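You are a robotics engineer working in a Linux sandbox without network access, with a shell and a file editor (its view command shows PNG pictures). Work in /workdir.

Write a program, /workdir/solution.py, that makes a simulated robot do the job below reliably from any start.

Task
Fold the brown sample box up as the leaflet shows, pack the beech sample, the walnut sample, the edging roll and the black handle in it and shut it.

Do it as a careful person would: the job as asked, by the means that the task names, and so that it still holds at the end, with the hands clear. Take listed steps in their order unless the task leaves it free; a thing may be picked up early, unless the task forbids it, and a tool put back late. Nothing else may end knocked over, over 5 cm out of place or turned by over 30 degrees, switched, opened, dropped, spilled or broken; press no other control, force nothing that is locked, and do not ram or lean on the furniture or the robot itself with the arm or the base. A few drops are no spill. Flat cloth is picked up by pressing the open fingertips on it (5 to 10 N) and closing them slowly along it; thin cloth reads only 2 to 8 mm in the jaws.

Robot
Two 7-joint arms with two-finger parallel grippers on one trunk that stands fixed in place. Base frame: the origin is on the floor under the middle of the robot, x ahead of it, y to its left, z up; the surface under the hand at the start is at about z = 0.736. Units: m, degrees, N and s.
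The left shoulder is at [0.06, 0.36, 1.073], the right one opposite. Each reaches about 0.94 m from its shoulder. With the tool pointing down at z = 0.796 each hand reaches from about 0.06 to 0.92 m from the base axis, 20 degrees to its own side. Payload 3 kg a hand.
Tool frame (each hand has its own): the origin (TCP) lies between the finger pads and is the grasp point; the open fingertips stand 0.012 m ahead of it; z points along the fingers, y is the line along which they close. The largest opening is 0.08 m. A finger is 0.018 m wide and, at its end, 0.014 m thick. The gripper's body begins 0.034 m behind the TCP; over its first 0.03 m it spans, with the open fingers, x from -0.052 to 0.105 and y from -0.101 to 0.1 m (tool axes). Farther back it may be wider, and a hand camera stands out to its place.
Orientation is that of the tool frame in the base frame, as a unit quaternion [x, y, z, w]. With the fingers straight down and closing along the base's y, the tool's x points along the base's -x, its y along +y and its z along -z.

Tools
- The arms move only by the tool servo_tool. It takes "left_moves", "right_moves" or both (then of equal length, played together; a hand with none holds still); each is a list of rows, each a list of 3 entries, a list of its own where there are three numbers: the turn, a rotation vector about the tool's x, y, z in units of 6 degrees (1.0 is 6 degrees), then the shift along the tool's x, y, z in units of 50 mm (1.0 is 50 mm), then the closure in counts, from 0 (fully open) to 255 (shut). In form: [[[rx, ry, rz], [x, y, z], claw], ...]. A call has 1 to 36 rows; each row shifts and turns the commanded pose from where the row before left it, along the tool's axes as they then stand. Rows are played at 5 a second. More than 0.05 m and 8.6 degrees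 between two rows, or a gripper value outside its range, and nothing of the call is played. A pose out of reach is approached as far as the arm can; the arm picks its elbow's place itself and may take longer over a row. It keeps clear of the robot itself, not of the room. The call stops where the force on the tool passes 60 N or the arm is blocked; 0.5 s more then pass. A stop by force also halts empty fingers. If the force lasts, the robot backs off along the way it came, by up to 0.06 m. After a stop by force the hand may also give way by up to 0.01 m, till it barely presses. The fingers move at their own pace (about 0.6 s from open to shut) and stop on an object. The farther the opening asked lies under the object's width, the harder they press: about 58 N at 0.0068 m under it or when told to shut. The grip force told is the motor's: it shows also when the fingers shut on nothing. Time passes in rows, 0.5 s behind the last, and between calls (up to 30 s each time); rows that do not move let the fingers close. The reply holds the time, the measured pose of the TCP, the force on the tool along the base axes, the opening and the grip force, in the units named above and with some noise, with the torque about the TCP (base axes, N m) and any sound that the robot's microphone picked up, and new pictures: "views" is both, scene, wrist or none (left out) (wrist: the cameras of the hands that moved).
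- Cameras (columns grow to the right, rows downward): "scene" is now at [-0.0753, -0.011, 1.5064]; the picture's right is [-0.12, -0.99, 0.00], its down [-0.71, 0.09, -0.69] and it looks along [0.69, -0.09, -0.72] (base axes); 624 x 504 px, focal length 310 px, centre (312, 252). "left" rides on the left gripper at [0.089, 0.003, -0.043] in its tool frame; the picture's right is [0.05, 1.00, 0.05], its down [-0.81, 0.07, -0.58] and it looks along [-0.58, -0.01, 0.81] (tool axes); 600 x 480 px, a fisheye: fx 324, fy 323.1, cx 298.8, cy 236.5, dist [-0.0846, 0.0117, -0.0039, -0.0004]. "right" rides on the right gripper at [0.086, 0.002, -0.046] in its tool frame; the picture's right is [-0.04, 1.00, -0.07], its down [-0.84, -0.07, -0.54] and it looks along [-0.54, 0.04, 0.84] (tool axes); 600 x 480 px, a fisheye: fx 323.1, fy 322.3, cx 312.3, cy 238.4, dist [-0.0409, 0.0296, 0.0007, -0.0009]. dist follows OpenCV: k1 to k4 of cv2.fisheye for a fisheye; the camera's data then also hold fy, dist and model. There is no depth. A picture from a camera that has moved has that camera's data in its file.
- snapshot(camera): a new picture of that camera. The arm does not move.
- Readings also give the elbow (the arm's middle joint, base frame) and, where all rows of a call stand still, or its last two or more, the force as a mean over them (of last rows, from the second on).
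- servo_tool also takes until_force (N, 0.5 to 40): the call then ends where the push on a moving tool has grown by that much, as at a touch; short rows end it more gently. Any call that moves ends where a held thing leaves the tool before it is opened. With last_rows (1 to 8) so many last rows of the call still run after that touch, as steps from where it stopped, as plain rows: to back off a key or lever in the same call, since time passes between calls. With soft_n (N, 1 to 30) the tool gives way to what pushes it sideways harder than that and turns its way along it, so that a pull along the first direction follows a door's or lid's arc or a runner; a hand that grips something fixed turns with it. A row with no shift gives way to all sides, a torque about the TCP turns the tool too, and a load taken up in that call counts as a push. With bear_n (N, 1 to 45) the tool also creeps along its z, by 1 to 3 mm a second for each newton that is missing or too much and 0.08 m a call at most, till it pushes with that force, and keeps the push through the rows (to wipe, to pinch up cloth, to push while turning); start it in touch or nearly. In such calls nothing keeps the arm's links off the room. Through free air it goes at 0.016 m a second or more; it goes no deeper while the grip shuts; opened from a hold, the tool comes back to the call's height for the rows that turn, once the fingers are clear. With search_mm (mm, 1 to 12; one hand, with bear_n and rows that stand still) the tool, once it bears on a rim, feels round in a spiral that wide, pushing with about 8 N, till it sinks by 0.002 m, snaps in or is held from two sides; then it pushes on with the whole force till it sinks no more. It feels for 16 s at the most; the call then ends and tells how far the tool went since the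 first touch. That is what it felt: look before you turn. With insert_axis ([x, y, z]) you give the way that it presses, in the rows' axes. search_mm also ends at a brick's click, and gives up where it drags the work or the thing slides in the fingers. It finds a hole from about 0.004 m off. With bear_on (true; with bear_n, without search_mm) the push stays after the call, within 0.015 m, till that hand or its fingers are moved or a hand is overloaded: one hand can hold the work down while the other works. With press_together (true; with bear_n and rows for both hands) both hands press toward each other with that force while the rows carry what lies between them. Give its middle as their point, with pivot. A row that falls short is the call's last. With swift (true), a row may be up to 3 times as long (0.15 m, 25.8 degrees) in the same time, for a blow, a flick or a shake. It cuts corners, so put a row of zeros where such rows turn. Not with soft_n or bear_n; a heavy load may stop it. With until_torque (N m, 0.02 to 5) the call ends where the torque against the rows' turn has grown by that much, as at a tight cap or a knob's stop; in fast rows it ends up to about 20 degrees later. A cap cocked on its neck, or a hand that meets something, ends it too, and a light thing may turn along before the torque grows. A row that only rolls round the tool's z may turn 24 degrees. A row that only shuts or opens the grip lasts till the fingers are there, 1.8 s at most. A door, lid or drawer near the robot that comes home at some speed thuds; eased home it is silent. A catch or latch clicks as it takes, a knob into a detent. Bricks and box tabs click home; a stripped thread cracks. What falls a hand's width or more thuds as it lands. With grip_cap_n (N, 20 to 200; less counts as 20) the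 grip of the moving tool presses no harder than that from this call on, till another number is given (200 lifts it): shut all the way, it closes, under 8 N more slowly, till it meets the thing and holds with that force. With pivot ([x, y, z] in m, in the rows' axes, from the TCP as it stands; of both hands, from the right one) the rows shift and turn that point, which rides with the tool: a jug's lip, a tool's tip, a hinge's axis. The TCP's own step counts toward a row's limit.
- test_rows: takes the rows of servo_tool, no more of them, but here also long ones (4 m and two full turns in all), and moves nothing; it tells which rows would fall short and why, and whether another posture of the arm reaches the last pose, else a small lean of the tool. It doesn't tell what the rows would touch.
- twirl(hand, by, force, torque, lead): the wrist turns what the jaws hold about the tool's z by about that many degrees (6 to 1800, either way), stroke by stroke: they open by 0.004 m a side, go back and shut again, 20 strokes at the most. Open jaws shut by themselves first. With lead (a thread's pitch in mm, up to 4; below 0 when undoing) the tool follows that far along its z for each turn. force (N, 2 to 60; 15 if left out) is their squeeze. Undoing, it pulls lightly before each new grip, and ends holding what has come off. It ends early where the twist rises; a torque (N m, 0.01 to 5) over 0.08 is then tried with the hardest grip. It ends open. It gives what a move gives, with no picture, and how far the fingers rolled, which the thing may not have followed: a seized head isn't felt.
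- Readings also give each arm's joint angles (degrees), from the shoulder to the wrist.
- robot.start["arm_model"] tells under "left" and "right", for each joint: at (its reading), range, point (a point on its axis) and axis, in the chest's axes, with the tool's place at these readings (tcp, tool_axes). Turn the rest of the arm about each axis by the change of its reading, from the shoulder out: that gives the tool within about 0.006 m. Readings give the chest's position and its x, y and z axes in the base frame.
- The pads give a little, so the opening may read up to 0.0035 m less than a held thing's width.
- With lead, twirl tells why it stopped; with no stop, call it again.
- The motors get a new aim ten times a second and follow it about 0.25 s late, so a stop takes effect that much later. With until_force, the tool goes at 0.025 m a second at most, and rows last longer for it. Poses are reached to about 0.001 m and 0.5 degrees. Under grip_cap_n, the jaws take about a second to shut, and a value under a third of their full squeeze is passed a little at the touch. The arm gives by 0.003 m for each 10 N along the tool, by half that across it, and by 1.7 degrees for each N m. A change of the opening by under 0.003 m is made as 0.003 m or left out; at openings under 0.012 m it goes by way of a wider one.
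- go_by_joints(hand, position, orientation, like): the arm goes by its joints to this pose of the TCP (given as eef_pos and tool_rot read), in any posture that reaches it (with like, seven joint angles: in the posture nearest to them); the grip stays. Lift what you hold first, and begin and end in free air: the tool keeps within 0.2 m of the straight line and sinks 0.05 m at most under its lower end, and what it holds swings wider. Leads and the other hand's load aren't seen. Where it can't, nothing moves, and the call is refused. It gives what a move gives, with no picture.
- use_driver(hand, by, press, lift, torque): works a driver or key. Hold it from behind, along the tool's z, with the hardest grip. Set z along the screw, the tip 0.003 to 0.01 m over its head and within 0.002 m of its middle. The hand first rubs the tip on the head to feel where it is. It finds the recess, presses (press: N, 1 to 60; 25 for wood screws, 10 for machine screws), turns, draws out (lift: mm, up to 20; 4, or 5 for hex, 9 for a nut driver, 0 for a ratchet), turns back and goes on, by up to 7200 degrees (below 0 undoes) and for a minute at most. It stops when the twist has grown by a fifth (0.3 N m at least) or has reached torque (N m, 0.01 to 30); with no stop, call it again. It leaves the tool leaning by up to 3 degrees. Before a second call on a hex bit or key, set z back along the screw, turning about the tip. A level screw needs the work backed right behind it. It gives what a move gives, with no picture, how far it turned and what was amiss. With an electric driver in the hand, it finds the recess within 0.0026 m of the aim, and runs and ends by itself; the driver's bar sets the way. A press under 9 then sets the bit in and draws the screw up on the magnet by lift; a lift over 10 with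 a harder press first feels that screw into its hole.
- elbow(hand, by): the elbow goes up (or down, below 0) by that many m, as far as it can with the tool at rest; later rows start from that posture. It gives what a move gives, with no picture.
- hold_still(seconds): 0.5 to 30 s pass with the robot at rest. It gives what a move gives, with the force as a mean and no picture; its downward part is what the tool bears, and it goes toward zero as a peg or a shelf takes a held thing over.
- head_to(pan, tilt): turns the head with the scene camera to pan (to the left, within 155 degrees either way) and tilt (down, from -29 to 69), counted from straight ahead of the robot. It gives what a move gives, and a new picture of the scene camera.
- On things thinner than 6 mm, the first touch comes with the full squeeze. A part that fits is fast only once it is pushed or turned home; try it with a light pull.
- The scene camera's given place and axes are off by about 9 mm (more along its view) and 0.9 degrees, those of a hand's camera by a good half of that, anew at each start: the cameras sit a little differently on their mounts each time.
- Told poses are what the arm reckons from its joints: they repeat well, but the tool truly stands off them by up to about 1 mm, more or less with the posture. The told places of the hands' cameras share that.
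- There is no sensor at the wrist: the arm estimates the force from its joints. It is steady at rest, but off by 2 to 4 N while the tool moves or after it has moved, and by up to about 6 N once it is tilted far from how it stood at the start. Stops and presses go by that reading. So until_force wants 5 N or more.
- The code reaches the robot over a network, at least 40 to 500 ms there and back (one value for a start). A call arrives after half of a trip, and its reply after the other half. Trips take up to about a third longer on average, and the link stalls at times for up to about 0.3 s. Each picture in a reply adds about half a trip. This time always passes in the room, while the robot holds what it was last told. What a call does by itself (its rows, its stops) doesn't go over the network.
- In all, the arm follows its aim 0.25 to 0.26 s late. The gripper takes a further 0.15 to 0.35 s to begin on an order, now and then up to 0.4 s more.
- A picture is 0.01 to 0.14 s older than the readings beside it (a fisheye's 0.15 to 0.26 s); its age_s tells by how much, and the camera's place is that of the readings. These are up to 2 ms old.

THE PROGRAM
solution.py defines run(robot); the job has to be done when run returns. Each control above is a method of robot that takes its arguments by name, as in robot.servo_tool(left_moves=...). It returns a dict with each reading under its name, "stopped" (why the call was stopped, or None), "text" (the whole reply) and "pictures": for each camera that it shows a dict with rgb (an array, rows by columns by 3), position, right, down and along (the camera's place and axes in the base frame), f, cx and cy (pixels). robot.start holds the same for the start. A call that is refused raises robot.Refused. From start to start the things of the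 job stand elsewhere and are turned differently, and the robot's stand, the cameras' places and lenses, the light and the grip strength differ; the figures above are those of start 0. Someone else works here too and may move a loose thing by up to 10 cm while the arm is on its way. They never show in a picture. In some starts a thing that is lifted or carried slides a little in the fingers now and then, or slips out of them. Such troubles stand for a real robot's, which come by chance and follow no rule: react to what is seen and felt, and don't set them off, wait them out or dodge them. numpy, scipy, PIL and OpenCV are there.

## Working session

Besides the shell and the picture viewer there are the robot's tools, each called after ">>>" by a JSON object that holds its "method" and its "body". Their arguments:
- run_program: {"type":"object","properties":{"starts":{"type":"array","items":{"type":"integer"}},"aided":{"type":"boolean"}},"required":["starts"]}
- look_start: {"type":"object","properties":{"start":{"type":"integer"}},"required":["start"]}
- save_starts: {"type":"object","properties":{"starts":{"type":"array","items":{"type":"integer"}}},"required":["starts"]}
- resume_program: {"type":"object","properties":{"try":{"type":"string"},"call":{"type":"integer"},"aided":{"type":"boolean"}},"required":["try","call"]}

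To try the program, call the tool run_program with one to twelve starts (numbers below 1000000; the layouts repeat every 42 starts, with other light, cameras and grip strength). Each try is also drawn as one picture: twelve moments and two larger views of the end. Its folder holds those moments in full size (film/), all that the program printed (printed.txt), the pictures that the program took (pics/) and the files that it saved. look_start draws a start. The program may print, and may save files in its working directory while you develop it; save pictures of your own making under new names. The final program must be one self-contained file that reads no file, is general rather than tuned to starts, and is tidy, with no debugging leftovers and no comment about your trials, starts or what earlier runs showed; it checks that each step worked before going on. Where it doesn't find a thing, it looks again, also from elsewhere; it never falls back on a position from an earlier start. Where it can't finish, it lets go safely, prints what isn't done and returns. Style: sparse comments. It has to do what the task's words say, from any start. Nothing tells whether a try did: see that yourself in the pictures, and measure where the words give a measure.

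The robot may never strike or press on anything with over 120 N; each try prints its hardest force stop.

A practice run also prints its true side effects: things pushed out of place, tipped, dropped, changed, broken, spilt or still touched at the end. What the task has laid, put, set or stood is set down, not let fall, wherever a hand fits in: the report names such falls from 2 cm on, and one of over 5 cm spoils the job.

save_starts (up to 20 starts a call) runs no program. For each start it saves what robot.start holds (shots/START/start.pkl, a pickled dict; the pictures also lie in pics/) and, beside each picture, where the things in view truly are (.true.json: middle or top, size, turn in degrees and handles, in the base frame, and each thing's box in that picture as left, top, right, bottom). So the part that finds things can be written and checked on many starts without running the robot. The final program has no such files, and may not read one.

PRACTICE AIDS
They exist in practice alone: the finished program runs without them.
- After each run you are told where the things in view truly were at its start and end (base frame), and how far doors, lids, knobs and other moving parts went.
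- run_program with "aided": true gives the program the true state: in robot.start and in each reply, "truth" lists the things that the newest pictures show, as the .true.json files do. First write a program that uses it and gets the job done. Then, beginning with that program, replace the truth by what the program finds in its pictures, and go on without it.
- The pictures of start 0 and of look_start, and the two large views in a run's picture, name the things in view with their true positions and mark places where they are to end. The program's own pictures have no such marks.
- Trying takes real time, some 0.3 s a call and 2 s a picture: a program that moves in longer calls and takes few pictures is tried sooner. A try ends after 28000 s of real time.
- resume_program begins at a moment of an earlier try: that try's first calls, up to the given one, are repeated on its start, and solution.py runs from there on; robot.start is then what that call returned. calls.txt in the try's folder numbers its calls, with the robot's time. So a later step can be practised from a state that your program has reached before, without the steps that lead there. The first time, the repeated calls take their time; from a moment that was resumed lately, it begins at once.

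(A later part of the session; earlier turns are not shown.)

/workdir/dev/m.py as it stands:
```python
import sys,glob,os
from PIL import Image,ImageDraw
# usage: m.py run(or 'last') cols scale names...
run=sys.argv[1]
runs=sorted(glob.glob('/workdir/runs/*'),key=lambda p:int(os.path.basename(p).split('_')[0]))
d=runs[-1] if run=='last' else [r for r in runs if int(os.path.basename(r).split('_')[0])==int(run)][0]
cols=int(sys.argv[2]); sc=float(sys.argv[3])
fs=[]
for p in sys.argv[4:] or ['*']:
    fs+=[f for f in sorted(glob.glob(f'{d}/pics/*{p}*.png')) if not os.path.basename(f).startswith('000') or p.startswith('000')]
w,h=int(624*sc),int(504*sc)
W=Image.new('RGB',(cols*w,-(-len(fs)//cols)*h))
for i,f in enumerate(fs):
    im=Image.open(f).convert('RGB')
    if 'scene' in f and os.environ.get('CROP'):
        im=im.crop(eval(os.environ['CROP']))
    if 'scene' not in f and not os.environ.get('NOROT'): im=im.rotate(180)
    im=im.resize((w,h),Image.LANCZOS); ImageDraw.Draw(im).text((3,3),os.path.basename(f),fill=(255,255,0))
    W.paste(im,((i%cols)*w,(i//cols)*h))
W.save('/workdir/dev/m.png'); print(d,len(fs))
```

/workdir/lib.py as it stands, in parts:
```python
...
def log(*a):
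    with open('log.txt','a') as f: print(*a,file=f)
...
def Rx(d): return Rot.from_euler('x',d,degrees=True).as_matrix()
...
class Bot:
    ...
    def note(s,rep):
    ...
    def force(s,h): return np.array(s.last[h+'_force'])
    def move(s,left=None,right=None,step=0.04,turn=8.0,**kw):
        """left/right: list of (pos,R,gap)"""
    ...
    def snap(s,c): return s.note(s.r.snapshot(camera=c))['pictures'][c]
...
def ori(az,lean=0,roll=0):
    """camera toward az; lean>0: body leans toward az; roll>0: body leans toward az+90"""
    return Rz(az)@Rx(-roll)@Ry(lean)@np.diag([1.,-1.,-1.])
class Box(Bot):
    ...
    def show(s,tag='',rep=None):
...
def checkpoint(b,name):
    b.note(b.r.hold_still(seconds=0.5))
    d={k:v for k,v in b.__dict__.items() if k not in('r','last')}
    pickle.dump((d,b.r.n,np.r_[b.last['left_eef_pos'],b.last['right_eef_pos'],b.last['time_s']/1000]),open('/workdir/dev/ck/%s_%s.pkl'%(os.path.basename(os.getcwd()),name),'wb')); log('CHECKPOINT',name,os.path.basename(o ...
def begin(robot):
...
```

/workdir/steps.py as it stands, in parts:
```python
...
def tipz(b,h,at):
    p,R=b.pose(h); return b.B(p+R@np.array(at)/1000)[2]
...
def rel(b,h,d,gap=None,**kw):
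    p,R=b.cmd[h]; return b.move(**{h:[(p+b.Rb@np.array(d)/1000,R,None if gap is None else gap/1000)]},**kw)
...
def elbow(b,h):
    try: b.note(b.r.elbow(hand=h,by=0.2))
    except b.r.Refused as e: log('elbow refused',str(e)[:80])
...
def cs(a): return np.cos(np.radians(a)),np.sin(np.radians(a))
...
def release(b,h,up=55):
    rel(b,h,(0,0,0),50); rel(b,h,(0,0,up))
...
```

View /workdir/dev/m.png

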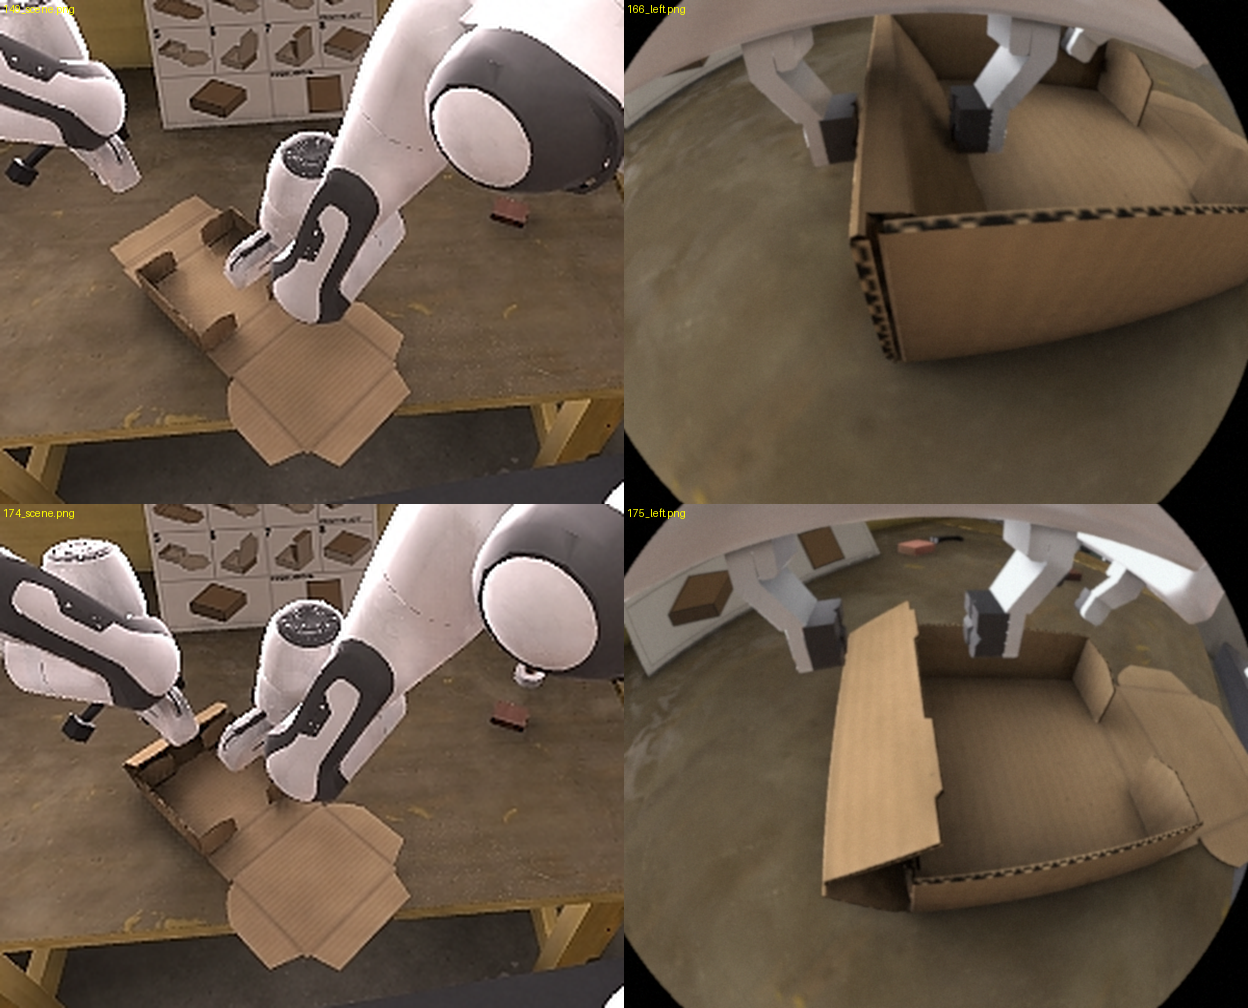

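```bash
cd /workdir; cat > solution.py <<'E'
import sys
sys.path.insert(0,'/workdir')
from steps import *
def run(robot):
    b=begin(robot)
    try:
        W=b.W; x=30; RR=lambda r:Rx(r)@ori(0); L=lambda x,y,z,r,g:W([x,y,z],RR(r),g,(0,-(g/2+14),12))
        log(b.last['left_joint angles'])
        for T0 in (0,30):
            b.move(left=[L(x,-83+42*cs(T)[1]-1.5*cs(T)[0],50.4+42*cs(T)[0]+1.5*cs(T)[1],30,44) for T in range(T0+6,T0+31,6)]); b.show('T%d'%(T0+30))
        def Q(y,z,r,g): return W([x,y,z],RR(r),g,(0,g/2,12))
        for q in [(-88,38,30,44),(-86,32,26,44),(-86,30,18,44),(-86,28,10,39),(-85,26,0,34),(-84,20,0,28)]:
            b.move(left=[Q(*q)],step=0.006,turn=4); b.show(str(q))
        log(b.last['left_joint angles'])
        elbow(b,'left'); log(b.last['left_joint angles']); b.show('elbow')
        checkpoint(b,'pre')
        for q in [(-84,14,0,28),(-84,10,0,28),(-83.5,10,0,24),(-83.5,10,0,20),(-83.5,10,0,16),(-83.5,10,0,13)]:
            b.move(left=[Q(*q)]*3,step=0.003,turn=4); b.show(str(q)+' f%.0f'%b.last['left_finger_force'])
        b.move(left=[W([x,-78.5,10],RR(0),0)]*5,grip_cap_n=60); b.show('pinch f%.0f'%b.last['left_finger_force']); b.snap('left')
        b.move(left=[W([x,-78.5,10],RR(0),40)]*3); b.show('open'); b.snap('left')
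    except Stop: pass
E
```

```text
(no output)
```

>>> {"method": "resume_program", "body": {"try": "033_start40", "call": 121, "aided": true}}

```text
start 40: the program ran to its end; ended at 294 s after 14 calls; force stops 0; side effects: sb box front is still touched; sb box inner is still touched; sb box left side is still touched; picture: runs/034_start40/film.png
truly, at the start (base frame, m): brown sample box middle [0.54, -0.037, 0.733], turned 81.0 degrees; beech sample middle [0.827, -0.225, 0.74], turned 172.0 degrees; brown sample box inside top [0.538, -0.037, 0.735], turned 81.0 degrees; walnut sample middle [0.571, -0.335, 0.74], turned -32.0 degrees; edging roll middle [0.662, -0.399, 0.741], turned -72.0 degrees; black handle middle [0.83, -0.351, 0.738], turned -22.0 degrees; brown sample box right front ear middle [0.663, 0.057, 0.733], turned to -0.0 degrees (shut 90.0, open 0.0); brown sample box front wall middle [0.645, -0.053, 0.733], turned to -0.0 degrees (shut 90.0, open 0.0); brown sample box wall top middle [0.673, -0.057, 0.733], turned to -0.0 degrees (shut 90.0, open 0.0); brown sample box inner wall middle [0.7, -0.061, 0.733], turned to -0.0 degrees (shut 90.0, open 0.0); brown sample box right side middle [0.556, 0.073, 0.733], turned to 0.0 degrees (shut 90.0, open 0.0); brown sample box left front ear middle [0.63, -0.163, 0.733], turned to -0.0 degrees (shut 90.0, open 0.0); brown sample box left side middle [0.523, -0.147, 0.733], turned to 0.0 degrees (shut 90.0, open 0.0); aerial coupler middle [0.507, -0.64, 0.751], turned -94.0 degrees; brown sample box right back ear middle [0.452, 0.088, 0.733], turned to 0.0 degrees (shut 90.0, open 0.0); leaflet middle [0.969, 0.043, 0.865], turned -93.0 degrees
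truly, at the end (base frame, m): brown sample box middle [0.5, 0.141, 0.734], turned 128.0 degrees; beech sample middle [0.827, -0.225, 0.74], turned 172.0 degrees; brown sample box inside top [0.499, 0.14, 0.735], turned 128.0 degrees; walnut sample middle [0.571, -0.335, 0.74], turned -32.0 degrees; black handle middle [0.83, -0.351, 0.738], turned -22.0 degrees; brown sample box inner wall middle [0.553, 0.183, 0.76], turned to 71.0 degrees (shut 90.0, open 0.0); brown sample box front wall middle [0.565, 0.191, 0.759], turned to 88.7 degrees (shut 90.0, open 0.0); brown sample box right front ear middle [0.526, 0.234, 0.758], turned to 89.6 degrees (shut 90.0, open 0.0); brown sample box wall top middle [0.562, 0.19, 0.783], turned to 90.6 degrees (shut 90.0, open 0.0); brown sample box left back ear middle [0.476, 0.046, 0.758], turned to 91.7 degrees (shut 90.0, open 0.0); brown sample box left side middle [0.553, 0.073, 0.759], turned to 89.8 degrees (shut 90.0, open 0.0); brown sample box left front ear middle [0.597, 0.144, 0.759], turned to 89.5 degrees (shut 90.0, open 0.0); brown sample box right side middle [0.447, 0.209, 0.758], turned to 90.4 degrees (shut 90.0, open 0.0); brown sample box back wall middle [0.416, 0.075, 0.734], turned to 0.1 degrees (shut 90.0, open 0.0); brown sample box right back ear middle [0.403, 0.139, 0.758], turned to 91.7 degrees (shut 90.0, open 0.0); brown sample box left lid wing middle [0.397, -0.069, 0.734], turned to 0.1 degrees (shut 90.0, open 0.0)
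truly, parts that move: brown sample box right front ear turns from 90 (shut) to 0 (open) degrees: -0 at the start, -0 to 91.8 on the way, 89.6 at the end; brown sample box front wall turns from 90 (shut) to 0 (open) degrees: -0 at the start, -0 to 90.6 on the way, 88.7 at the end; brown sample box wall top turns from 90 (shut) to 0 (open) degrees: -0 at the start, -0 to 98.1 on the way, 90.6 at the end; brown sample box inner wall turns from 90 (shut) to 0 (open) degrees: -0 at the start, -0 to 71.4 on the way, 71 at the end; brown sample box right side turns from 90 (shut) to 0 (open) degrees: 0 at the start, 0 to 91.1 on the way, 90.4 at the end; brown sample box left front ear turns from 90 (shut) to 0 (open) degrees: -0 at the start, -0 to 92 on the way, 89.5 at the end; brown sample box left side turns from 90 (shut) to 0 (open) degrees: 0 at the start, 0 to 90.2 on the way, 89.8 at the end; brown sample box right back ear turns from 90 (shut) to 0 (open) degrees: 0 at the start, 0 to 91.9 on the way, 91.7 at the end
```

```bash
cd /workdir; dev/p
```

```text
== /workdir/runs/034_start40
resumed 033_start40_up.pkl
[-23.0, 36.9, 31.8, 112.7, 2.1, 56.5, -46.7]
T30 t277 Lfe=90 F=90 T=12 I=10 l:e -0.9 -1.4 1.9
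T60 t278 T=42 I=13 l:e -1.2 0.1 2.4 l:F 1 -3 8
(-88, 38, 30, 44) t280 Rfe=91 Lfe=91 T=58 I=12 l:e -0.1 -3.5 1.7 l:F -1 -9 5
(-86, 32, 26, 44) t281 T=77 I=10 box 1 3 0 y1 t0 l:e -0.5 -2.1 2.3
(-86, 30, 18, 44) t282 T=92 l:F -1 -6 6
(-86, 28, 10, 39) t283 Lfe=90 F=90 T=98 I=23 l:e -0.7 -1.6 3.4 l:F 1 -5 9
(-85, 26, 0, 34) t284 I=38 box 1 2 0 y1 t0 l:e -0.8 0.2 2.9 l:F 1 -1 8
(-84, 20, 0, 28) t286 Rfe=90 I=50 l:F -2 -3 10
[1.3, 28.5, 13.6, 134.1, -19.6, 19.2, -20.3]
[1.4, 28.7, 13.5, 134.1, -19.7, 19.0, -20.3]
elbow t287 I=52
CHECKPOINT pre 034_start40 call 131
(-84, 14, 0, 28) f0 t290 F=90 I=56 l:F -2 -3 6
(-84, 10, 0, 28) f1 t291 I=58 l:e -1.3 0.8 1.6
STOP stopped in row 3 (left hand): the held thing left the tool; the commanded pose is now the measured one
stop t293 F=89 T=87 I=71 box 1 -0 1 y-0 t0 l:e 0.0 0.0 0.0 l:F -1 -3 -1 r:F -1 -1 1
```

```bash
cd /workdir; cat > solution.py <<'E'
import sys
sys.path.insert(0,'/workdir')
from steps import *
def run(robot):
    b=begin(robot); b.lax=1
    try:
        W=b.W; x=30; RR=lambda r:Rx(r)@ori(0); L=lambda x,y,z,r,g:W([x,y,z],RR(r),g,(0,-(g/2+14),12))
        def Q(y,z,r,g): return W([x,y,z],RR(r),g,(0,g/2,12))
        for q in [(-84,10,0,28),(-83.5,10,0,24),(-83.5,10,0,20),(-83.5,10,0,16),(-83.5,10,0,13)]:
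            b.move(left=[Q(*q)]*3,step=0.003,turn=4,grip_cap_n=200); b.show(str(q)+' f%.0f'%b.last['left_finger_force'])
        b.move(left=[W([x,-78.5,10],RR(0),0)]*5); b.show('pinch f%.0f'%b.last['left_finger_force']); b.snap('left')
        b.move(left=[W([x,-78.5,10],RR(0),40)]*3); b.show('open'); b.snap('left')
    except Stop: pass
E
```

```text
(no output)
```

>>> {"method": "resume_program", "body": {"try": "034_start40", "call": 131, "aided": true}}

```text
start 40: the program ran to its end; ended at 303 s after 9 calls; force stops 0; side effects: sb box left side is still touched; picture: runs/035_start40/film.png
truly, at the start (base frame, m): brown sample box middle [0.54, -0.037, 0.733], turned 81.0 degrees; beech sample middle [0.827, -0.225, 0.74], turned 172.0 degrees; brown sample box inside top [0.538, -0.037, 0.735], turned 81.0 degrees; walnut sample middle [0.571, -0.335, 0.74], turned -32.0 degrees; edging roll middle [0.662, -0.399, 0.741], turned -72.0 degrees; black handle middle [0.83, -0.351, 0.738], turned -22.0 degrees; brown sample box right front ear middle [0.663, 0.057, 0.733], turned to -0.0 degrees (shut 90.0, open 0.0); brown sample box front wall middle [0.645, -0.053, 0.733], turned to -0.0 degrees (shut 90.0, open 0.0); brown sample box wall top middle [0.673, -0.057, 0.733], turned to -0.0 degrees (shut 90.0, open 0.0); brown sample box inner wall middle [0.7, -0.061, 0.733], turned to -0.0 degrees (shut 90.0, open 0.0); brown sample box right side middle [0.556, 0.073, 0.733], turned to 0.0 degrees (shut 90.0, open 0.0); brown sample box left front ear middle [0.63, -0.163, 0.733], turned to -0.0 degrees (shut 90.0, open 0.0); brown sample box left side middle [0.523, -0.147, 0.733], turned to 0.0 degrees (shut 90.0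, open 0.0); aerial coupler middle [0.507, -0.64, 0.751], turned -94.0 degrees; brown sample box right back ear middle [0.452, 0.088, 0.733], turned to 0.0 degrees (shut 90.0, open 0.0); leaflet middle [0.969, 0.043, 0.865], turned -93.0 degrees
truly, at the end (base frame, m): brown sample box middle [0.499, 0.141, 0.734], turned 128.0 degrees; brown sample box inside top [0.498, 0.14, 0.735], turned 128.0 degrees; walnut sample middle [0.571, -0.335, 0.74], turned -32.0 degrees; brown sample box front wall middle [0.564, 0.191, 0.758], turned to 89.6 degrees (shut 90.0, open 0.0); brown sample box inner wall middle [0.558, 0.187, 0.76], turned to 101.0 degrees (shut 90.0, open 0.0); brown sample box right front ear middle [0.526, 0.234, 0.758], turned to 89.6 degrees (shut 90.0, open 0.0); brown sample box wall top middle [0.561, 0.189, 0.783], turned to 77.9 degrees (shut 90.0, open 0.0); brown sample box left back ear middle [0.475, 0.046, 0.758], turned to 91.6 degrees (shut 90.0, open 0.0); brown sample box left side middle [0.553, 0.073, 0.758], turned to 89.7 degrees (shut 90.0, open 0.0); brown sample box right side middle [0.446, 0.208, 0.758], turned to 90.4 degrees (shut 90.0, open 0.0); brown sample box back wall middle [0.416, 0.075, 0.734], turned to -0.2 degrees (shut 90.0, open 0.0); brown sample box right back ear middle [0.402, 0.139, 0.758], turned to 91.6 degrees (shut 90.0, open 0.0); brown sample box left lid wing middle [0.397, -0.069, 0.734], turned to 0.1 degrees (shut 90.0, open 0.0); brown sample box lid middle [0.337, 0.012, 0.734], turned to 0.1 degrees (shut 90.0, open 0.0); brown sample box right lid wing middle [0.272, 0.089, 0.734], turned to 0.3 degrees (shut 90.0, open 0.0); brown sample box lid flap middle [0.261, -0.048, 0.734], turned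 to 0.0 degrees (shut 90.0, open 0.0)
truly, parts that move: brown sample box right front ear turns from 90 (shut) to 0 (open) degrees: -0 at the start, -0 to 91.8 on the way, 89.6 at the end; brown sample box front wall turns from 90 (shut) to 0 (open) degrees: -0 at the start, -0 to 90.6 on the way, 89.6 at the end; brown sample box wall top turns from 90 (shut) to 0 (open) degrees: -0 at the start, -0 to 98.1 on the way, 77.9 at the end; brown sample box inner wall turns from 90 (shut) to 0 (open) degrees: -0 at the start, -0 to 104 on the way, 101 at the end; brown sample box right side turns from 90 (shut) to 0 (open) degrees: 0 at the start, 0 to 90.6 on the way, 90.4 at the end; brown sample box left front ear turns from 90 (shut) to 0 (open) degrees: -0 at the start, -0 to 92 on the way, 89.6 at the end; brown sample box left side turns from 90 (shut) to 0 (open) degrees: 0 at the start, 0 to 90 on the way, 89.7 at the end; brown sample box right back ear turns from 90 (shut) to 0 (open) degrees: 0 at the start, 0 to 91.8 on the way, 91.6 at the end
```

```bash
cd /workdir; dev/p
```

```text
== /workdir/runs/035_start40
resumed 034_start40_pre.pkl
(-84, 10, 0, 28) f0 t290 F=90 I=58 l:F -1 -2 6
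STOP stopped in row 3 (left hand): the held thing left the tool; the commanded pose is now the measured one
(-83.5, 10, 0, 24) f33 t292 T=83 I=80 l:e 0.0 0.0 0.0 l:F -1 -2 2 l:g20.4 r:F -0 -1 1
(-83.5, 10, 0, 20) f10 t294 I=81 box 2 1 1 y-0 t0 l:e -0.7 1.3 1.4 l:F -3 1 4 r:e 0.7 -1.6 3.5 r:F 2 -4 -0
(-83.5, 10, 0, 16) f21 t296 T=78 I=88 l:F -1 2 9 l:g18.7
(-83.5, 10, 0, 13) f22 t298 T=73 I=97 l:F -4 3 6 l:g15.8
pinch f52 t300 T=76 I=104 l:F -4 -0 4 l:g9.1
open t303 T=78 I=101 l:F -1 -1 1 r:F -0 -0 1
```

```bash
cd /workdir; python3 dev/m.py 35 2 1.0; cat runs/035_start40/calls.txt | tail -12; cat runs/035_start40/printed.txt | tail
```

```text
/workdir/runs/035_start40 2
129 285.7 s servo_tool
130 286.8 s elbow
131 288.1 s hold_still
132 290.0 s servo_tool
133 292.2 s servo_tool
134 294.4 s servo_tool
135 295.8 s servo_tool
136 297.7 s servo_tool
137 300.0 s servo_tool
138 300.2 s snapshot
139 302.6 s servo_tool
140 302.9 s snapshot
```

View /workdir/dev/m.png

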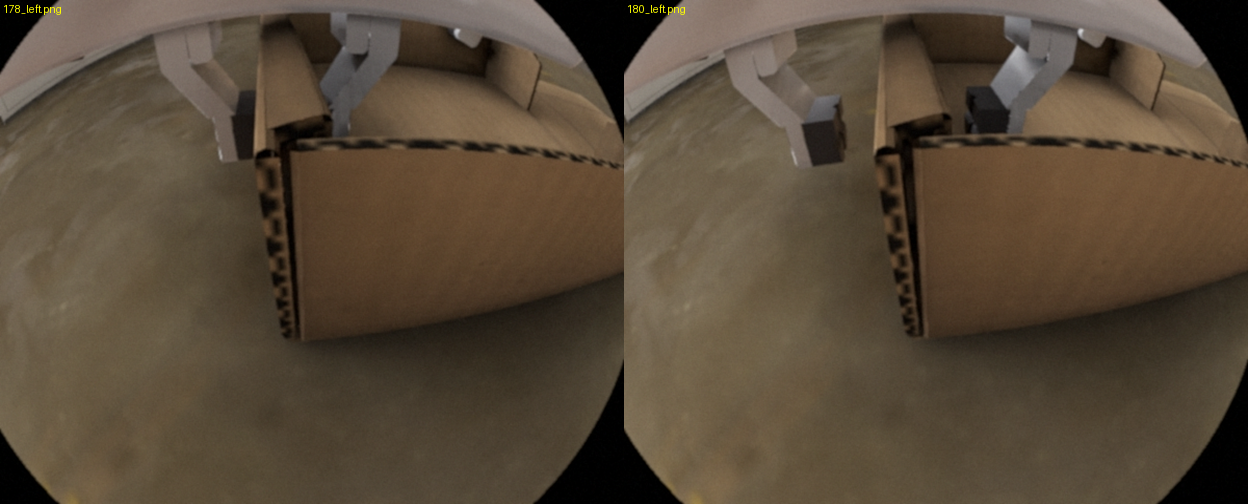

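```bash
cd /workdir; cat > solution.py <<'E'
import sys
sys.path.insert(0,'/workdir')
from steps import *
def run(robot):
    b=begin(robot); b.lax=1
    try:
        W=b.W; x=30; RR=lambda r:Rx(r)@ori(0); L=lambda x,y,z,r,g:W([x,y,z],RR(r),g,(0,-(g/2+14),12))
        def Q(y,z,r,g): return W([x,y,z],RR(r),g,(0,g/2,12))
        b.move(left=[Q(-84,10,0,28)],step=0.003,grip_cap_n=200); b.show('low')
        rep=b.move(left=[Q(-83.5,10,0,24)]*2+[Q(-83.5,10,0,18)]*2+[Q(-83.5,10,0,13)]*2,step=0.003); b.show('close'); log(rep['text'][:150],'...',rep['text'][-200:])
        rep=b.move(left=[W([x,-78.5,10],RR(0),0)]*5); b.show('pinch f%.0f'%b.last['left_finger_force']); log([k for k in rep]);  log(rep['text'][:150],'...',rep['text'][-200:])
        b.move(left=[W([x,-78.5,10],RR(0),40)]*3); b.show('open')
        b.lax=0
        b.move(left=[W([x,-78.5,65],RR(0),40),W([0,-76,65],RR(0),0),W([0,-76,58],RR(0),0)]); b.show('over')
        for z in (50,47,44,41):
            rep=b.move(left=[W([0,-76,z],RR(0),0)],step=0.0015); b.show('press %d'%z)
        b.note(b.r.hold_still(seconds=5))
        rel(b,'left',(0,0,60)); release(b,'right'); b.show('end'); checkpoint(b,'front'); b.snap('scene'); b.snap('left'); b.show('end')
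    except Stop: pass
E
```

```text
(no output)
```

>>> {"method": "resume_program", "body": {"try": "034_start40", "call": 131, "aided": true}}

```text
start 40: the program ran to its end; ended at 316 s after 16 calls; force stops 0; side effects: none; picture: runs/036_start40/film.png
truly, at the start (base frame, m): brown sample box middle [0.54, -0.037, 0.733], turned 81.0 degrees; beech sample middle [0.827, -0.225, 0.74], turned 172.0 degrees; brown sample box inside top [0.538, -0.037, 0.735], turned 81.0 degrees; walnut sample middle [0.571, -0.335, 0.74], turned -32.0 degrees; edging roll middle [0.662, -0.399, 0.741], turned -72.0 degrees; black handle middle [0.83, -0.351, 0.738], turned -22.0 degrees; brown sample box right front ear middle [0.663, 0.057, 0.733], turned to -0.0 degrees (shut 90.0, open 0.0); brown sample box front wall middle [0.645, -0.053, 0.733], turned to -0.0 degrees (shut 90.0, open 0.0); brown sample box wall top middle [0.673, -0.057, 0.733], turned to -0.0 degrees (shut 90.0, open 0.0); brown sample box inner wall middle [0.7, -0.061, 0.733], turned to -0.0 degrees (shut 90.0, open 0.0); brown sample box right side middle [0.556, 0.073, 0.733], turned to 0.0 degrees (shut 90.0, open 0.0); brown sample box left front ear middle [0.63, -0.163, 0.733], turned to -0.0 degrees (shut 90.0, open 0.0); brown sample box left side middle [0.523, -0.147, 0.733], turned to 0.0 degrees (shut 90.0, open 0.0); aerial coupler middle [0.507, -0.64, 0.751], turned -94.0 degrees; brown sample box right back ear middle [0.452, 0.088, 0.733], turned to 0.0 degrees (shut 90.0, open 0.0); leaflet middle [0.969, 0.043, 0.865], turned -93.0 degrees
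truly, at the end (base frame, m): brown sample box middle [0.501, 0.139, 0.734], turned 128.0 degrees; beech sample middle [0.827, -0.225, 0.74], turned 172.0 degrees; brown sample box inside top [0.5, 0.138, 0.735], turned 128.0 degrees; walnut sample middle [0.571, -0.335, 0.74], turned -32.0 degrees; edging roll middle [0.662, -0.399, 0.741], turned -72.0 degrees; brown sample box inner wall middle [0.576, 0.197, 0.788], turned to 45.0 degrees (shut 90.0, open 0.0); brown sample box left back ear middle [0.477, 0.045, 0.758], turned to 91.7 degrees (shut 90.0, open 0.0); brown sample box left side middle [0.555, 0.071, 0.758], turned to 90.0 degrees (shut 90.0, open 0.0); brown sample box wall top middle [0.592, 0.21, 0.772], turned to 56.2 degrees (shut 90.0, open 0.0); brown sample box front wall middle [0.58, 0.2, 0.751], turned to 45.5 degrees (shut 90.0, open 0.0); brown sample box right front ear middle [0.529, 0.233, 0.758], turned to 88.0 degrees (shut 90.0, open 0.0); brown sample box left front ear middle [0.599, 0.143, 0.758], turned to 87.8 degrees (shut 90.0, open 0.0); brown sample box back wall middle [0.418, 0.074, 0.733], turned to -0.0 degrees (shut 90.0, open 0.0); brown sample box right side middle [0.449, 0.207, 0.758], turned to 90.9 degrees (shut 90.0, open 0.0); brown sample box right back ear middle [0.404, 0.138, 0.758], turned to 91.7 degrees (shut 90.0, open 0.0); brown sample box left lid wing middle [0.397, -0.07, 0.734], turned to 0.1 degrees (shut 90.0, open 0.0)
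truly, parts that move: brown sample box right front ear turns from 90 (shut) to 0 (open) degrees: -0 at the start, -0 to 90 on the way, 88 at the end; brown sample box front wall turns from 90 (shut) to 0 (open) degrees: -0 at the start, -0 to 90.5 on the way, 45.5 at the end; brown sample box wall top turns from 90 (shut) to 0 (open) degrees: -0 at the start, -0 to 97.9 on the way, 56.2 at the end; brown sample box inner wall turns from 90 (shut) to 0 (open) degrees: -0 at the start, -0 to 86 on the way, 45 at the end; brown sample box right side turns from 90 (shut) to 0 (open) degrees: 0 at the start, 0 to 90.9 on the way, 90.9 at the end; brown sample box left front ear turns from 90 (shut) to 0 (open) degrees: -0 at the start, -0 to 87.8 on the way, 87.8 at the end; brown sample box left side turns from 90 (shut) to 0 (open) degrees: 0 at the start, 0 to 90.8 on the way, 90 at the end; brown sample box right back ear turns from 90 (shut) to 0 (open) degrees: 0 at the start, 0 to 91.8 on the way, 91.7 at the end
```

```bash
cd /workdir; dev/p
```

```text
== /workdir/runs/036_start40
resumed 034_start40_pre.pkl
low t290 F=90 I=58 Fl=-0 l:e -1.2 0.7 1.4 l:F 0 -1 6
close t292 T=81 I=83 box 0 -1 1 y-0 t0 l:e -2.0 3.2 1.6 l:F -1 4 9 l:g19.2 r:e 0.1 -2.6 3.6 r:F 2 -5 6
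time_s: 291.6
left_eef_pos: [0.5412, 0.2077, 0.7563]
left_tool_rot: [0.442, 0.897, -0.012, -0.007]
left_force: [-2.4, -2.8, 9.2]
left_wrist_torque: [- ... llow a turn about the tool's z of: [220.0, -200.0]
chest position: [-0.0003, -0.0002, 1.0729]
chest axes: [[1.0, 0.0, 0.0003], [0.0, 1.0, 0.0002], [-0.0003, -0.0002, 1.0]]
head pan, tilt: [-9.6, 46.5]
pinch f44 t293 T=79 I=86 l:F -4 5 7 l:g18.5
['stopped', 'text', 'time_s', 'left_eef_pos', 'left_tool_rot', 'left_force', 'left_mean force', 'left_wrist_torque', 'left_finger_gap', 'left_finger_force', 'left_joint angles', 'left_elbow', 'right_eef_pos', 'right_tool_rot', 'right_force', 'right_mean force', 'right_wrist_torque', 'right_finger_gap', 'right_finger_force', 'right_joint angles', 'right_elbow', "left joints allow a turn about the tool's z of", 'chest position', 'chest axes', 'head pan, tilt', 'truth', 'pictures']
time_s: 293.4
left_eef_pos: [0.5417, 0.2082, 0.7564]
left_tool_rot: [0.441, 0.897, -0.012, -0.008]
left_force: [-1.5, -6.5, 6.7]
left_mean force: [-1. ... llow a turn about the tool's z of: [220.0, -200.0]
chest position: [-0.0003, -0.0001, 1.0729]
chest axes: [[1.0, 0.0, 0.0002], [0.0, 1.0, 0.0001], [-0.0002, -0.0001, 1.0]]
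head pan, tilt: [-9.6, 46.5]
open t296 F=88 T=76 I=77 box 0 0 0 y-0 t0 l:e -1.8 4.4 2.8 l:F -4 -1 2 r:F 0 0 7
over t298 Rfe=88 F=42 T=62 I=51 l:e -0.3 0.1 0.4 l:F 2 -2 5 l:g4.6 r:e -0.9 -1.6 3.3
press 50 t300 F=38 T=69 I=55
press 47 t301 box -1 0 0 y-0 t0 l:e -0.6 -0.8 3.8 l:F 1 -2 12
press 44 t302 F=37 I=56 l:e -0.3 -0.9 6.4 l:F 5 -2 17
press 41 t303 l:e -0.4 -1.1 9.3 l:F 9 1 27 l:g4.1 r:F 1 -3 2
end t313 F=46 T=56 I=45 l:e -0.6 -0.3 0.5 l:F -1 -1 1 r:e -0.7 -0.6 -0.3 r:F -1 0 -0
CHECKPOINT front 036_start40 call 145
end t315
```

```bash
cd /workdir; cat > solution.py <<'E'
import sys
sys.path.insert(0,'/workdir')
from steps import *
def run(robot):
    b=begin(robot); b.lax=1
    try:
        W=b.W; x=30; RR=lambda r:Rx(r)@ori(0); L=lambda x,y,z,r,g:W([x,y,z],RR(r),g,(0,-(g/2+14),12))
        def Q(y,z,r,g,c=None): return W([x,y,z],RR(r),g if c is None else c,(0,g/2,12))
        b.move(left=[Q(-84,12,-3,28)],step=0.003,grip_cap_n=200); b.show('low')
        b.move(left=[Q(-83,12,-3,20,0)]*3,step=0.003); b.show('close')
        for r,g in ((1,19),(5,17),(9,13),(5,10),(0,10)):
            b.move(left=[Q(-83,12,r,g,0)]*2,turn=3); b.show('roll %d'%r)
        g=b.last['left_finger_gap']
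        b.move(left=[W([x,-78.5,12],RR(0),40)]*3); b.show('open')
        if g>0.012: raise Stop
        b.lax=0
        b.move(left=[W([x,-78.5,65],RR(0),40),W([0,-76,65],RR(0),0),W([0,-76,58],RR(0),0)]); b.show('over')
        for z in (50,47,44,41):
            rep=b.move(left=[W([0,-76,z],RR(0),0)],step=0.0015); b.show('press %d'%z)
        b.note(b.r.hold_still(seconds=5))
        rel(b,'left',(0,0,60)); release(b,'right'); b.show('end'); checkpoint(b,'front'); b.snap('scene'); b.snap('left'); b.show('end')
    except Stop: pass
E
```

```text
(no output)
```

>>> {"method": "resume_program", "body": {"try": "034_start40", "call": 131, "aided": true}}

```text
start 40: the program ran to its end; ended at 319 s after 20 calls; force stops 0; side effects: none; picture: runs/037_start40/film.png
truly, at the start (base frame, m): brown sample box middle [0.54, -0.037, 0.733], turned 81.0 degrees; beech sample middle [0.827, -0.225, 0.74], turned 172.0 degrees; brown sample box inside top [0.538, -0.037, 0.735], turned 81.0 degrees; walnut sample middle [0.571, -0.335, 0.74], turned -32.0 degrees; edging roll middle [0.662, -0.399, 0.741], turned -72.0 degrees; black handle middle [0.83, -0.351, 0.738], turned -22.0 degrees; brown sample box right front ear middle [0.663, 0.057, 0.733], turned to -0.0 degrees (shut 90.0, open 0.0); brown sample box front wall middle [0.645, -0.053, 0.733], turned to -0.0 degrees (shut 90.0, open 0.0); brown sample box wall top middle [0.673, -0.057, 0.733], turned to -0.0 degrees (shut 90.0, open 0.0); brown sample box inner wall middle [0.7, -0.061, 0.733], turned to -0.0 degrees (shut 90.0, open 0.0); brown sample box right side middle [0.556, 0.073, 0.733], turned to 0.0 degrees (shut 90.0, open 0.0); brown sample box left front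 ear middle [0.63, -0.163, 0.733], turned to -0.0 degrees (shut 90.0, open 0.0); brown sample box left side middle [0.523, -0.147, 0.733], turned to 0.0 degrees (shut 90.0, open 0.0); aerial coupler middle [0.507, -0.64, 0.751], turned -94.0 degrees; brown sample box right back ear middle [0.452, 0.088, 0.733], turned to 0.0 degrees (shut 90.0, open 0.0); leaflet middle [0.969, 0.043, 0.865], turned -93.0 degrees
truly, at the end (base frame, m): brown sample box middle [0.501, 0.139, 0.734], turned 128.0 degrees; beech sample middle [0.827, -0.225, 0.74], turned 172.0 degrees; brown sample box inside top [0.5, 0.138, 0.735], turned 128.0 degrees; walnut sample middle [0.571, -0.335, 0.74], turned -32.0 degrees; edging roll middle [0.662, -0.399, 0.741], turned -72.0 degrees; brown sample box inner wall middle [0.57, 0.193, 0.783], turned to 66.4 degrees (shut 90.0, open 0.0); brown sample box left back ear middle [0.476, 0.045, 0.758], turned to 91.6 degrees (shut 90.0, open 0.0); brown sample box wall top middle [0.589, 0.208, 0.776], turned to 51.0 degrees (shut 90.0, open 0.0); brown sample box left side middle [0.554, 0.071, 0.758], turned to 90.0 degrees (shut 90.0, open 0.0); brown sample box front wall middle [0.578, 0.199, 0.753], turned to 51.9 degrees (shut 90.0, open 0.0); brown sample box right front ear middle [0.529, 0.233, 0.758], turned to 87.9 degrees (shut 90.0, open 0.0); brown sample box left front ear middle [0.599, 0.143, 0.758], turned to 87.8 degrees (shut 90.0, open 0.0); brown sample box back wall middle [0.417, 0.074, 0.734], turned to -0.0 degrees (shut 90.0, open 0.0); brown sample box right side middle [0.448, 0.208, 0.758], turned to 90.6 degrees (shut 90.0, open 0.0); brown sample box right back ear middle [0.404, 0.138, 0.758], turned to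 91.6 degrees (shut 90.0, open 0.0); brown sample box left lid wing middle [0.397, -0.069, 0.734], turned to 0.1 degrees (shut 90.0, open 0.0)
truly, parts that move: brown sample box right front ear turns from 90 (shut) to 0 (open) degrees: -0 at the start, -0 to 91.9 on the way, 87.9 at the end; brown sample box front wall turns from 90 (shut) to 0 (open) degrees: -0 at the start, -0 to 90.6 on the way, 51.9 at the end; brown sample box wall top turns from 90 (shut) to 0 (open) degrees: -0 at the start, -0 to 97.9 on the way, 51 at the end; brown sample box inner wall turns from 90 (shut) to 0 (open) degrees: -0 at the start, -0 to 117.7 on the way, 66.4 at the end; brown sample box right side turns from 90 (shut) to 0 (open) degrees: 0 at the start, 0 to 90.6 on the way, 90.6 at the end; brown sample box left front ear turns from 90 (shut) to 0 (open) degrees: -0 at the start, -0 to 87.8 on the way, 87.8 at the end; brown sample box left side turns from 90 (shut) to 0 (open) degrees: 0 at the start, 0 to 90.3 on the way, 90 at the end; brown sample box right back ear turns from 90 (shut) to 0 (open) degrees: 0 at the start, 0 to 91.8 on the way, 91.6 at the end
```

```bash
cd /workdir; dev/p
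```

```text
== /workdir/runs/037_start40
resumed 034_start40_pre.pkl
low t289 I=58 Fl=-0 l:e -0.8 0.4 1.9 l:F -2 -0 6
close t291 Rfe=92 F=91 T=72 I=98 l:e -1.1 -1.5 2.6 l:F -3 -6 7 l:g15.1
roll 1 t292 Rfe=90 T=68 I=112 l:e -0.2 -1.5 1.6 l:F 0 -5 2 l:g9.1 r:e -0.3 -0.5 3.5
roll 5 t294 T=65 I=115 l:F 0 -2 -0
roll 9 t295 T=62 I=118 box 2 1 1 y-0 t0 l:e -1.6 0.6 1.3 l:F 1 2 2 l:g10.1 r:e 0.4 -1.6 4.5
roll 5 t296 T=65 I=115 l:F 1 3 5 l:g9.4 r:e 0.7 -2.0 3.6
roll 0 t298 T=68 I=112 l:F -3 1 6
open t300 F=88 T=70 I=89 box 0 -1 0 y-0 t0 l:e -0.5 0.0 0.8 l:F -3 -1 2 r:e -0.3 -2.3 3.4
over t301 Rfe=88 F=52 T=54 I=65
press 50 t303 T=56 l:e -0.7 -0.1 1.7 l:F 0 -1 7
press 47 t304 I=66 l:e -0.7 -0.1 4.3 l:F 2 -1 12
press 44 t306 T=54 I=68 l:e -0.4 -0.1 7.0 l:F 5 1 19 r:F -0 -1 4
press 41 t307 T=52 I=70 l:e -0.5 -0.2 9.9 l:F 7 2 27
end t317 I=66 box -1 0 1 y-0 t0 l:e -0.5 0.3 -0.0 l:F -1 -2 0 r:e -1.3 -0.7 0.1
CHECKPOINT front 037_start40 call 149
end t318
```

```bash
cd /workdir; cat > solution.py <<'E'
import sys
sys.path.insert(0,'/workdir')
from steps import *
def run(robot):
    b=begin(robot); b.lax=1
    try:
        W=b.W; x=30; RR=lambda r:Rx(r)@ori(0); L=lambda x,y,z,r,g:W([x,y,z],RR(r),g,(0,-(g/2+14),12))
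        def Q(y,z,r,g,c=None): return W([x,y,z],RR(r),g if c is None else c,(0,g/2,12))
        b.move(left=[Q(-84,10,-3,28)],step=0.003,grip_cap_n=200); b.show('low')
        b.move(left=[Q(-83,10,-3,20,0)]*3,step=0.003); b.show('close')
        for r,g in ((0,14),(0,10)):
            b.move(left=[Q(-83,10,r,g,0)]*2,turn=3); b.show('roll %d'%r)
        b.move(left=[Q(-83,10,0,10,0)]*3,grip_cap_n=20); b.show('cap f%.0f'%b.last['left_finger_force'])
        for z in (6,2,-2,-5,-8,-11):
            b.move(left=[Q(-83,z,0,10,0)],step=0.0015); b.show('push %d z%.1f'%(z,tipz(b,'left',(0,0,12))))
            if b.force('left')[2]>40: break
        b.snap('left')
        rel(b,'left',(0,0,0),40); b.show('open z%.1f'%(tipz(b,'left',(0,0,12))))
        b.note(b.r.hold_still(seconds=3))
        rel(b,'left',(0,0,90)); release(b,'right'); b.show('end'); checkpoint(b,'front'); b.snap('scene'); b.snap('left'); b.show('end')
    except Stop: pass
E
```

```text
(no output)
```

>>> {"method": "resume_program", "body": {"try": "034_start40", "call": 131, "aided": true}}

```text
start 40: the program ran to its end; ended at 315 s after 19 calls; force stops 0; side effects: none; picture: runs/038_start40/film.png
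truly, at the start (base frame, m): brown sample box middle [0.54, -0.037, 0.733], turned 81.0 degrees; beech sample middle [0.827, -0.225, 0.74], turned 172.0 degrees; brown sample box inside top [0.538, -0.037, 0.735], turned 81.0 degrees; walnut sample middle [0.571, -0.335, 0.74], turned -32.0 degrees; edging roll middle [0.662, -0.399, 0.741], turned -72.0 degrees; black handle middle [0.83, -0.351, 0.738], turned -22.0 degrees; brown sample box right front ear middle [0.663, 0.057, 0.733], turned to -0.0 degrees (shut 90.0, open 0.0); brown sample box front wall middle [0.645, -0.053, 0.733], turned to -0.0 degrees (shut 90.0, open 0.0); brown sample box wall top middle [0.673, -0.057, 0.733], turned to -0.0 degrees (shut 90.0, open 0.0); brown sample box inner wall middle [0.7, -0.061, 0.733], turned to -0.0 degrees (shut 90.0, open 0.0); brown sample box right side middle [0.556, 0.073, 0.733], turned to 0.0 degrees (shut 90.0, open 0.0); brown sample box left front ear middle [0.63, -0.163, 0.733], turned to -0.0 degrees (shut 90.0, open 0.0); brown sample box left side middle [0.523, -0.147, 0.733], turned to 0.0 degrees (shut 90.0, open 0.0); aerial coupler middle [0.507, -0.64, 0.751], turned -94.0 degrees; brown sample box right back ear middle [0.452, 0.088, 0.733], turned to 0.0 degrees (shut 90.0, open 0.0); leaflet middle [0.969, 0.043, 0.865], turned -93.0 degrees
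truly, at the end (base frame, m): brown sample box middle [0.5, 0.139, 0.734], turned 128.0 degrees; beech sample middle [0.827, -0.225, 0.74], turned 172.0 degrees; brown sample box inside top [0.499, 0.138, 0.735], turned 128.0 degrees; walnut sample middle [0.571, -0.335, 0.74], turned -32.0 degrees; edging roll middle [0.662, -0.399, 0.741], turned -72.0 degrees; black handle middle [0.83, -0.351, 0.738], turned -22.0 degrees; brown sample box wall top middle [0.562, 0.187, 0.783], turned to 86.5 degrees (shut 90.0, open 0.0); brown sample box right front ear middle [0.527, 0.232, 0.758], turned to 89.6 degrees (shut 90.0, open 0.0); brown sample box inner wall middle [0.559, 0.185, 0.759], turned to 92.7 degrees (shut 90.0, open 0.0); brown sample box front wall middle [0.565, 0.189, 0.758], turned to 89.4 degrees (shut 90.0, open 0.0); brown sample box left back ear middle [0.476, 0.045, 0.758], turned to 91.6 degrees (shut 90.0, open 0.0); brown sample box left side middle [0.554, 0.071, 0.758], turned to 89.8 degrees (shut 90.0, open 0.0); brown sample box left front ear middle [0.598, 0.142, 0.758], turned to 89.6 degrees (shut 90.0, open 0.0); brown sample box right side middle [0.447, 0.207, 0.758], turned to 90.4 degrees (shut 90.0, open 0.0); brown sample box back wall middle [0.417, 0.074, 0.733], turned to -0.0 degrees (shut 90.0, open 0.0); brown sample box right back ear middle [0.403, 0.138, 0.758], turned to 91.6 degrees (shut 90.0, open 0.0)
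truly, parts that move: brown sample box right front ear turns from 90 (shut) to 0 (open) degrees: -0 at the start, -0 to 91.4 on the way, 89.6 at the end; brown sample box front wall turns from 90 (shut) to 0 (open) degrees: -0 at the start, -0 to 90.6 on the way, 89.4 at the end; brown sample box wall top turns from 90 (shut) to 0 (open) degrees: -0 at the start, -0 to 97.9 on the way, 86.5 at the end; brown sample box inner wall turns from 90 (shut) to 0 (open) degrees: -0 at the start, -0 to 111.1 on the way, 92.7 at the end; brown sample box right side turns from 90 (shut) to 0 (open) degrees: 0 at the start, 0 to 90.4 on the way, 90.4 at the end; brown sample box left front ear turns from 90 (shut) to 0 (open) degrees: -0 at the start, -0 to 89.6 on the way, 89.6 at the end; brown sample box left side turns from 90 (shut) to 0 (open) degrees: 0 at the start, 0 to 90 on the way, 89.8 at the end; brown sample box right back ear turns from 90 (shut) to 0 (open) degrees: 0 at the start, 0 to 91.8 on the way, 91.6 at the end
```

```bash
cd /workdir; dev/p
```

```text
== /workdir/runs/038_start40
resumed 034_start40_pre.pkl
low t290 F=90 I=58 Fl=-0
close t291 Rfe=91 T=69 I=104 l:e -0.7 -1.8 2.7 l:F -1 -7 7 l:g13.4
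roll 0 t292 Rfe=90 I=111 l:e -1.0 0.0 1.6 l:F -1 -2 7 l:g9.1
roll 0 t294 l:e -1.5 1.3 1.7 l:F -1 3 6
cap f23 t295
push 6 z11.7 t296 l:e -1.5 1.2 5.7 l:F 1 4 13
push 2 z11.5 t298 T=71 I=109 l:e -1.6 1.1 9.5 l:F 4 7 23
push -2 z10.7 t299 T=76 I=104 l:e -1.5 1.3 12.7 l:F 5 7 31 r:F 2 -3 5
  HEARD heard: click, click
push -5 z10.2 t300 T=81 I=99 l:e -1.6 1.2 15.2 l:F 7 8 37
push -8 z9.3 t301 T=85 I=96 l:e -1.8 0.9 17.3 l:F 8 9 42 l:g9.6
open z8.6 t304 F=89 T=86 I=93 box -1 1 1 y-0 t0 l:F -1 -0 1 r:F 2 0 10
end t313 l:e -0.4 -0.0 0.2 r:e -1.1 -0.7 0.1 r:F 1 -1 -0
CHECKPOINT front 038_start40 call 148
end t314
```

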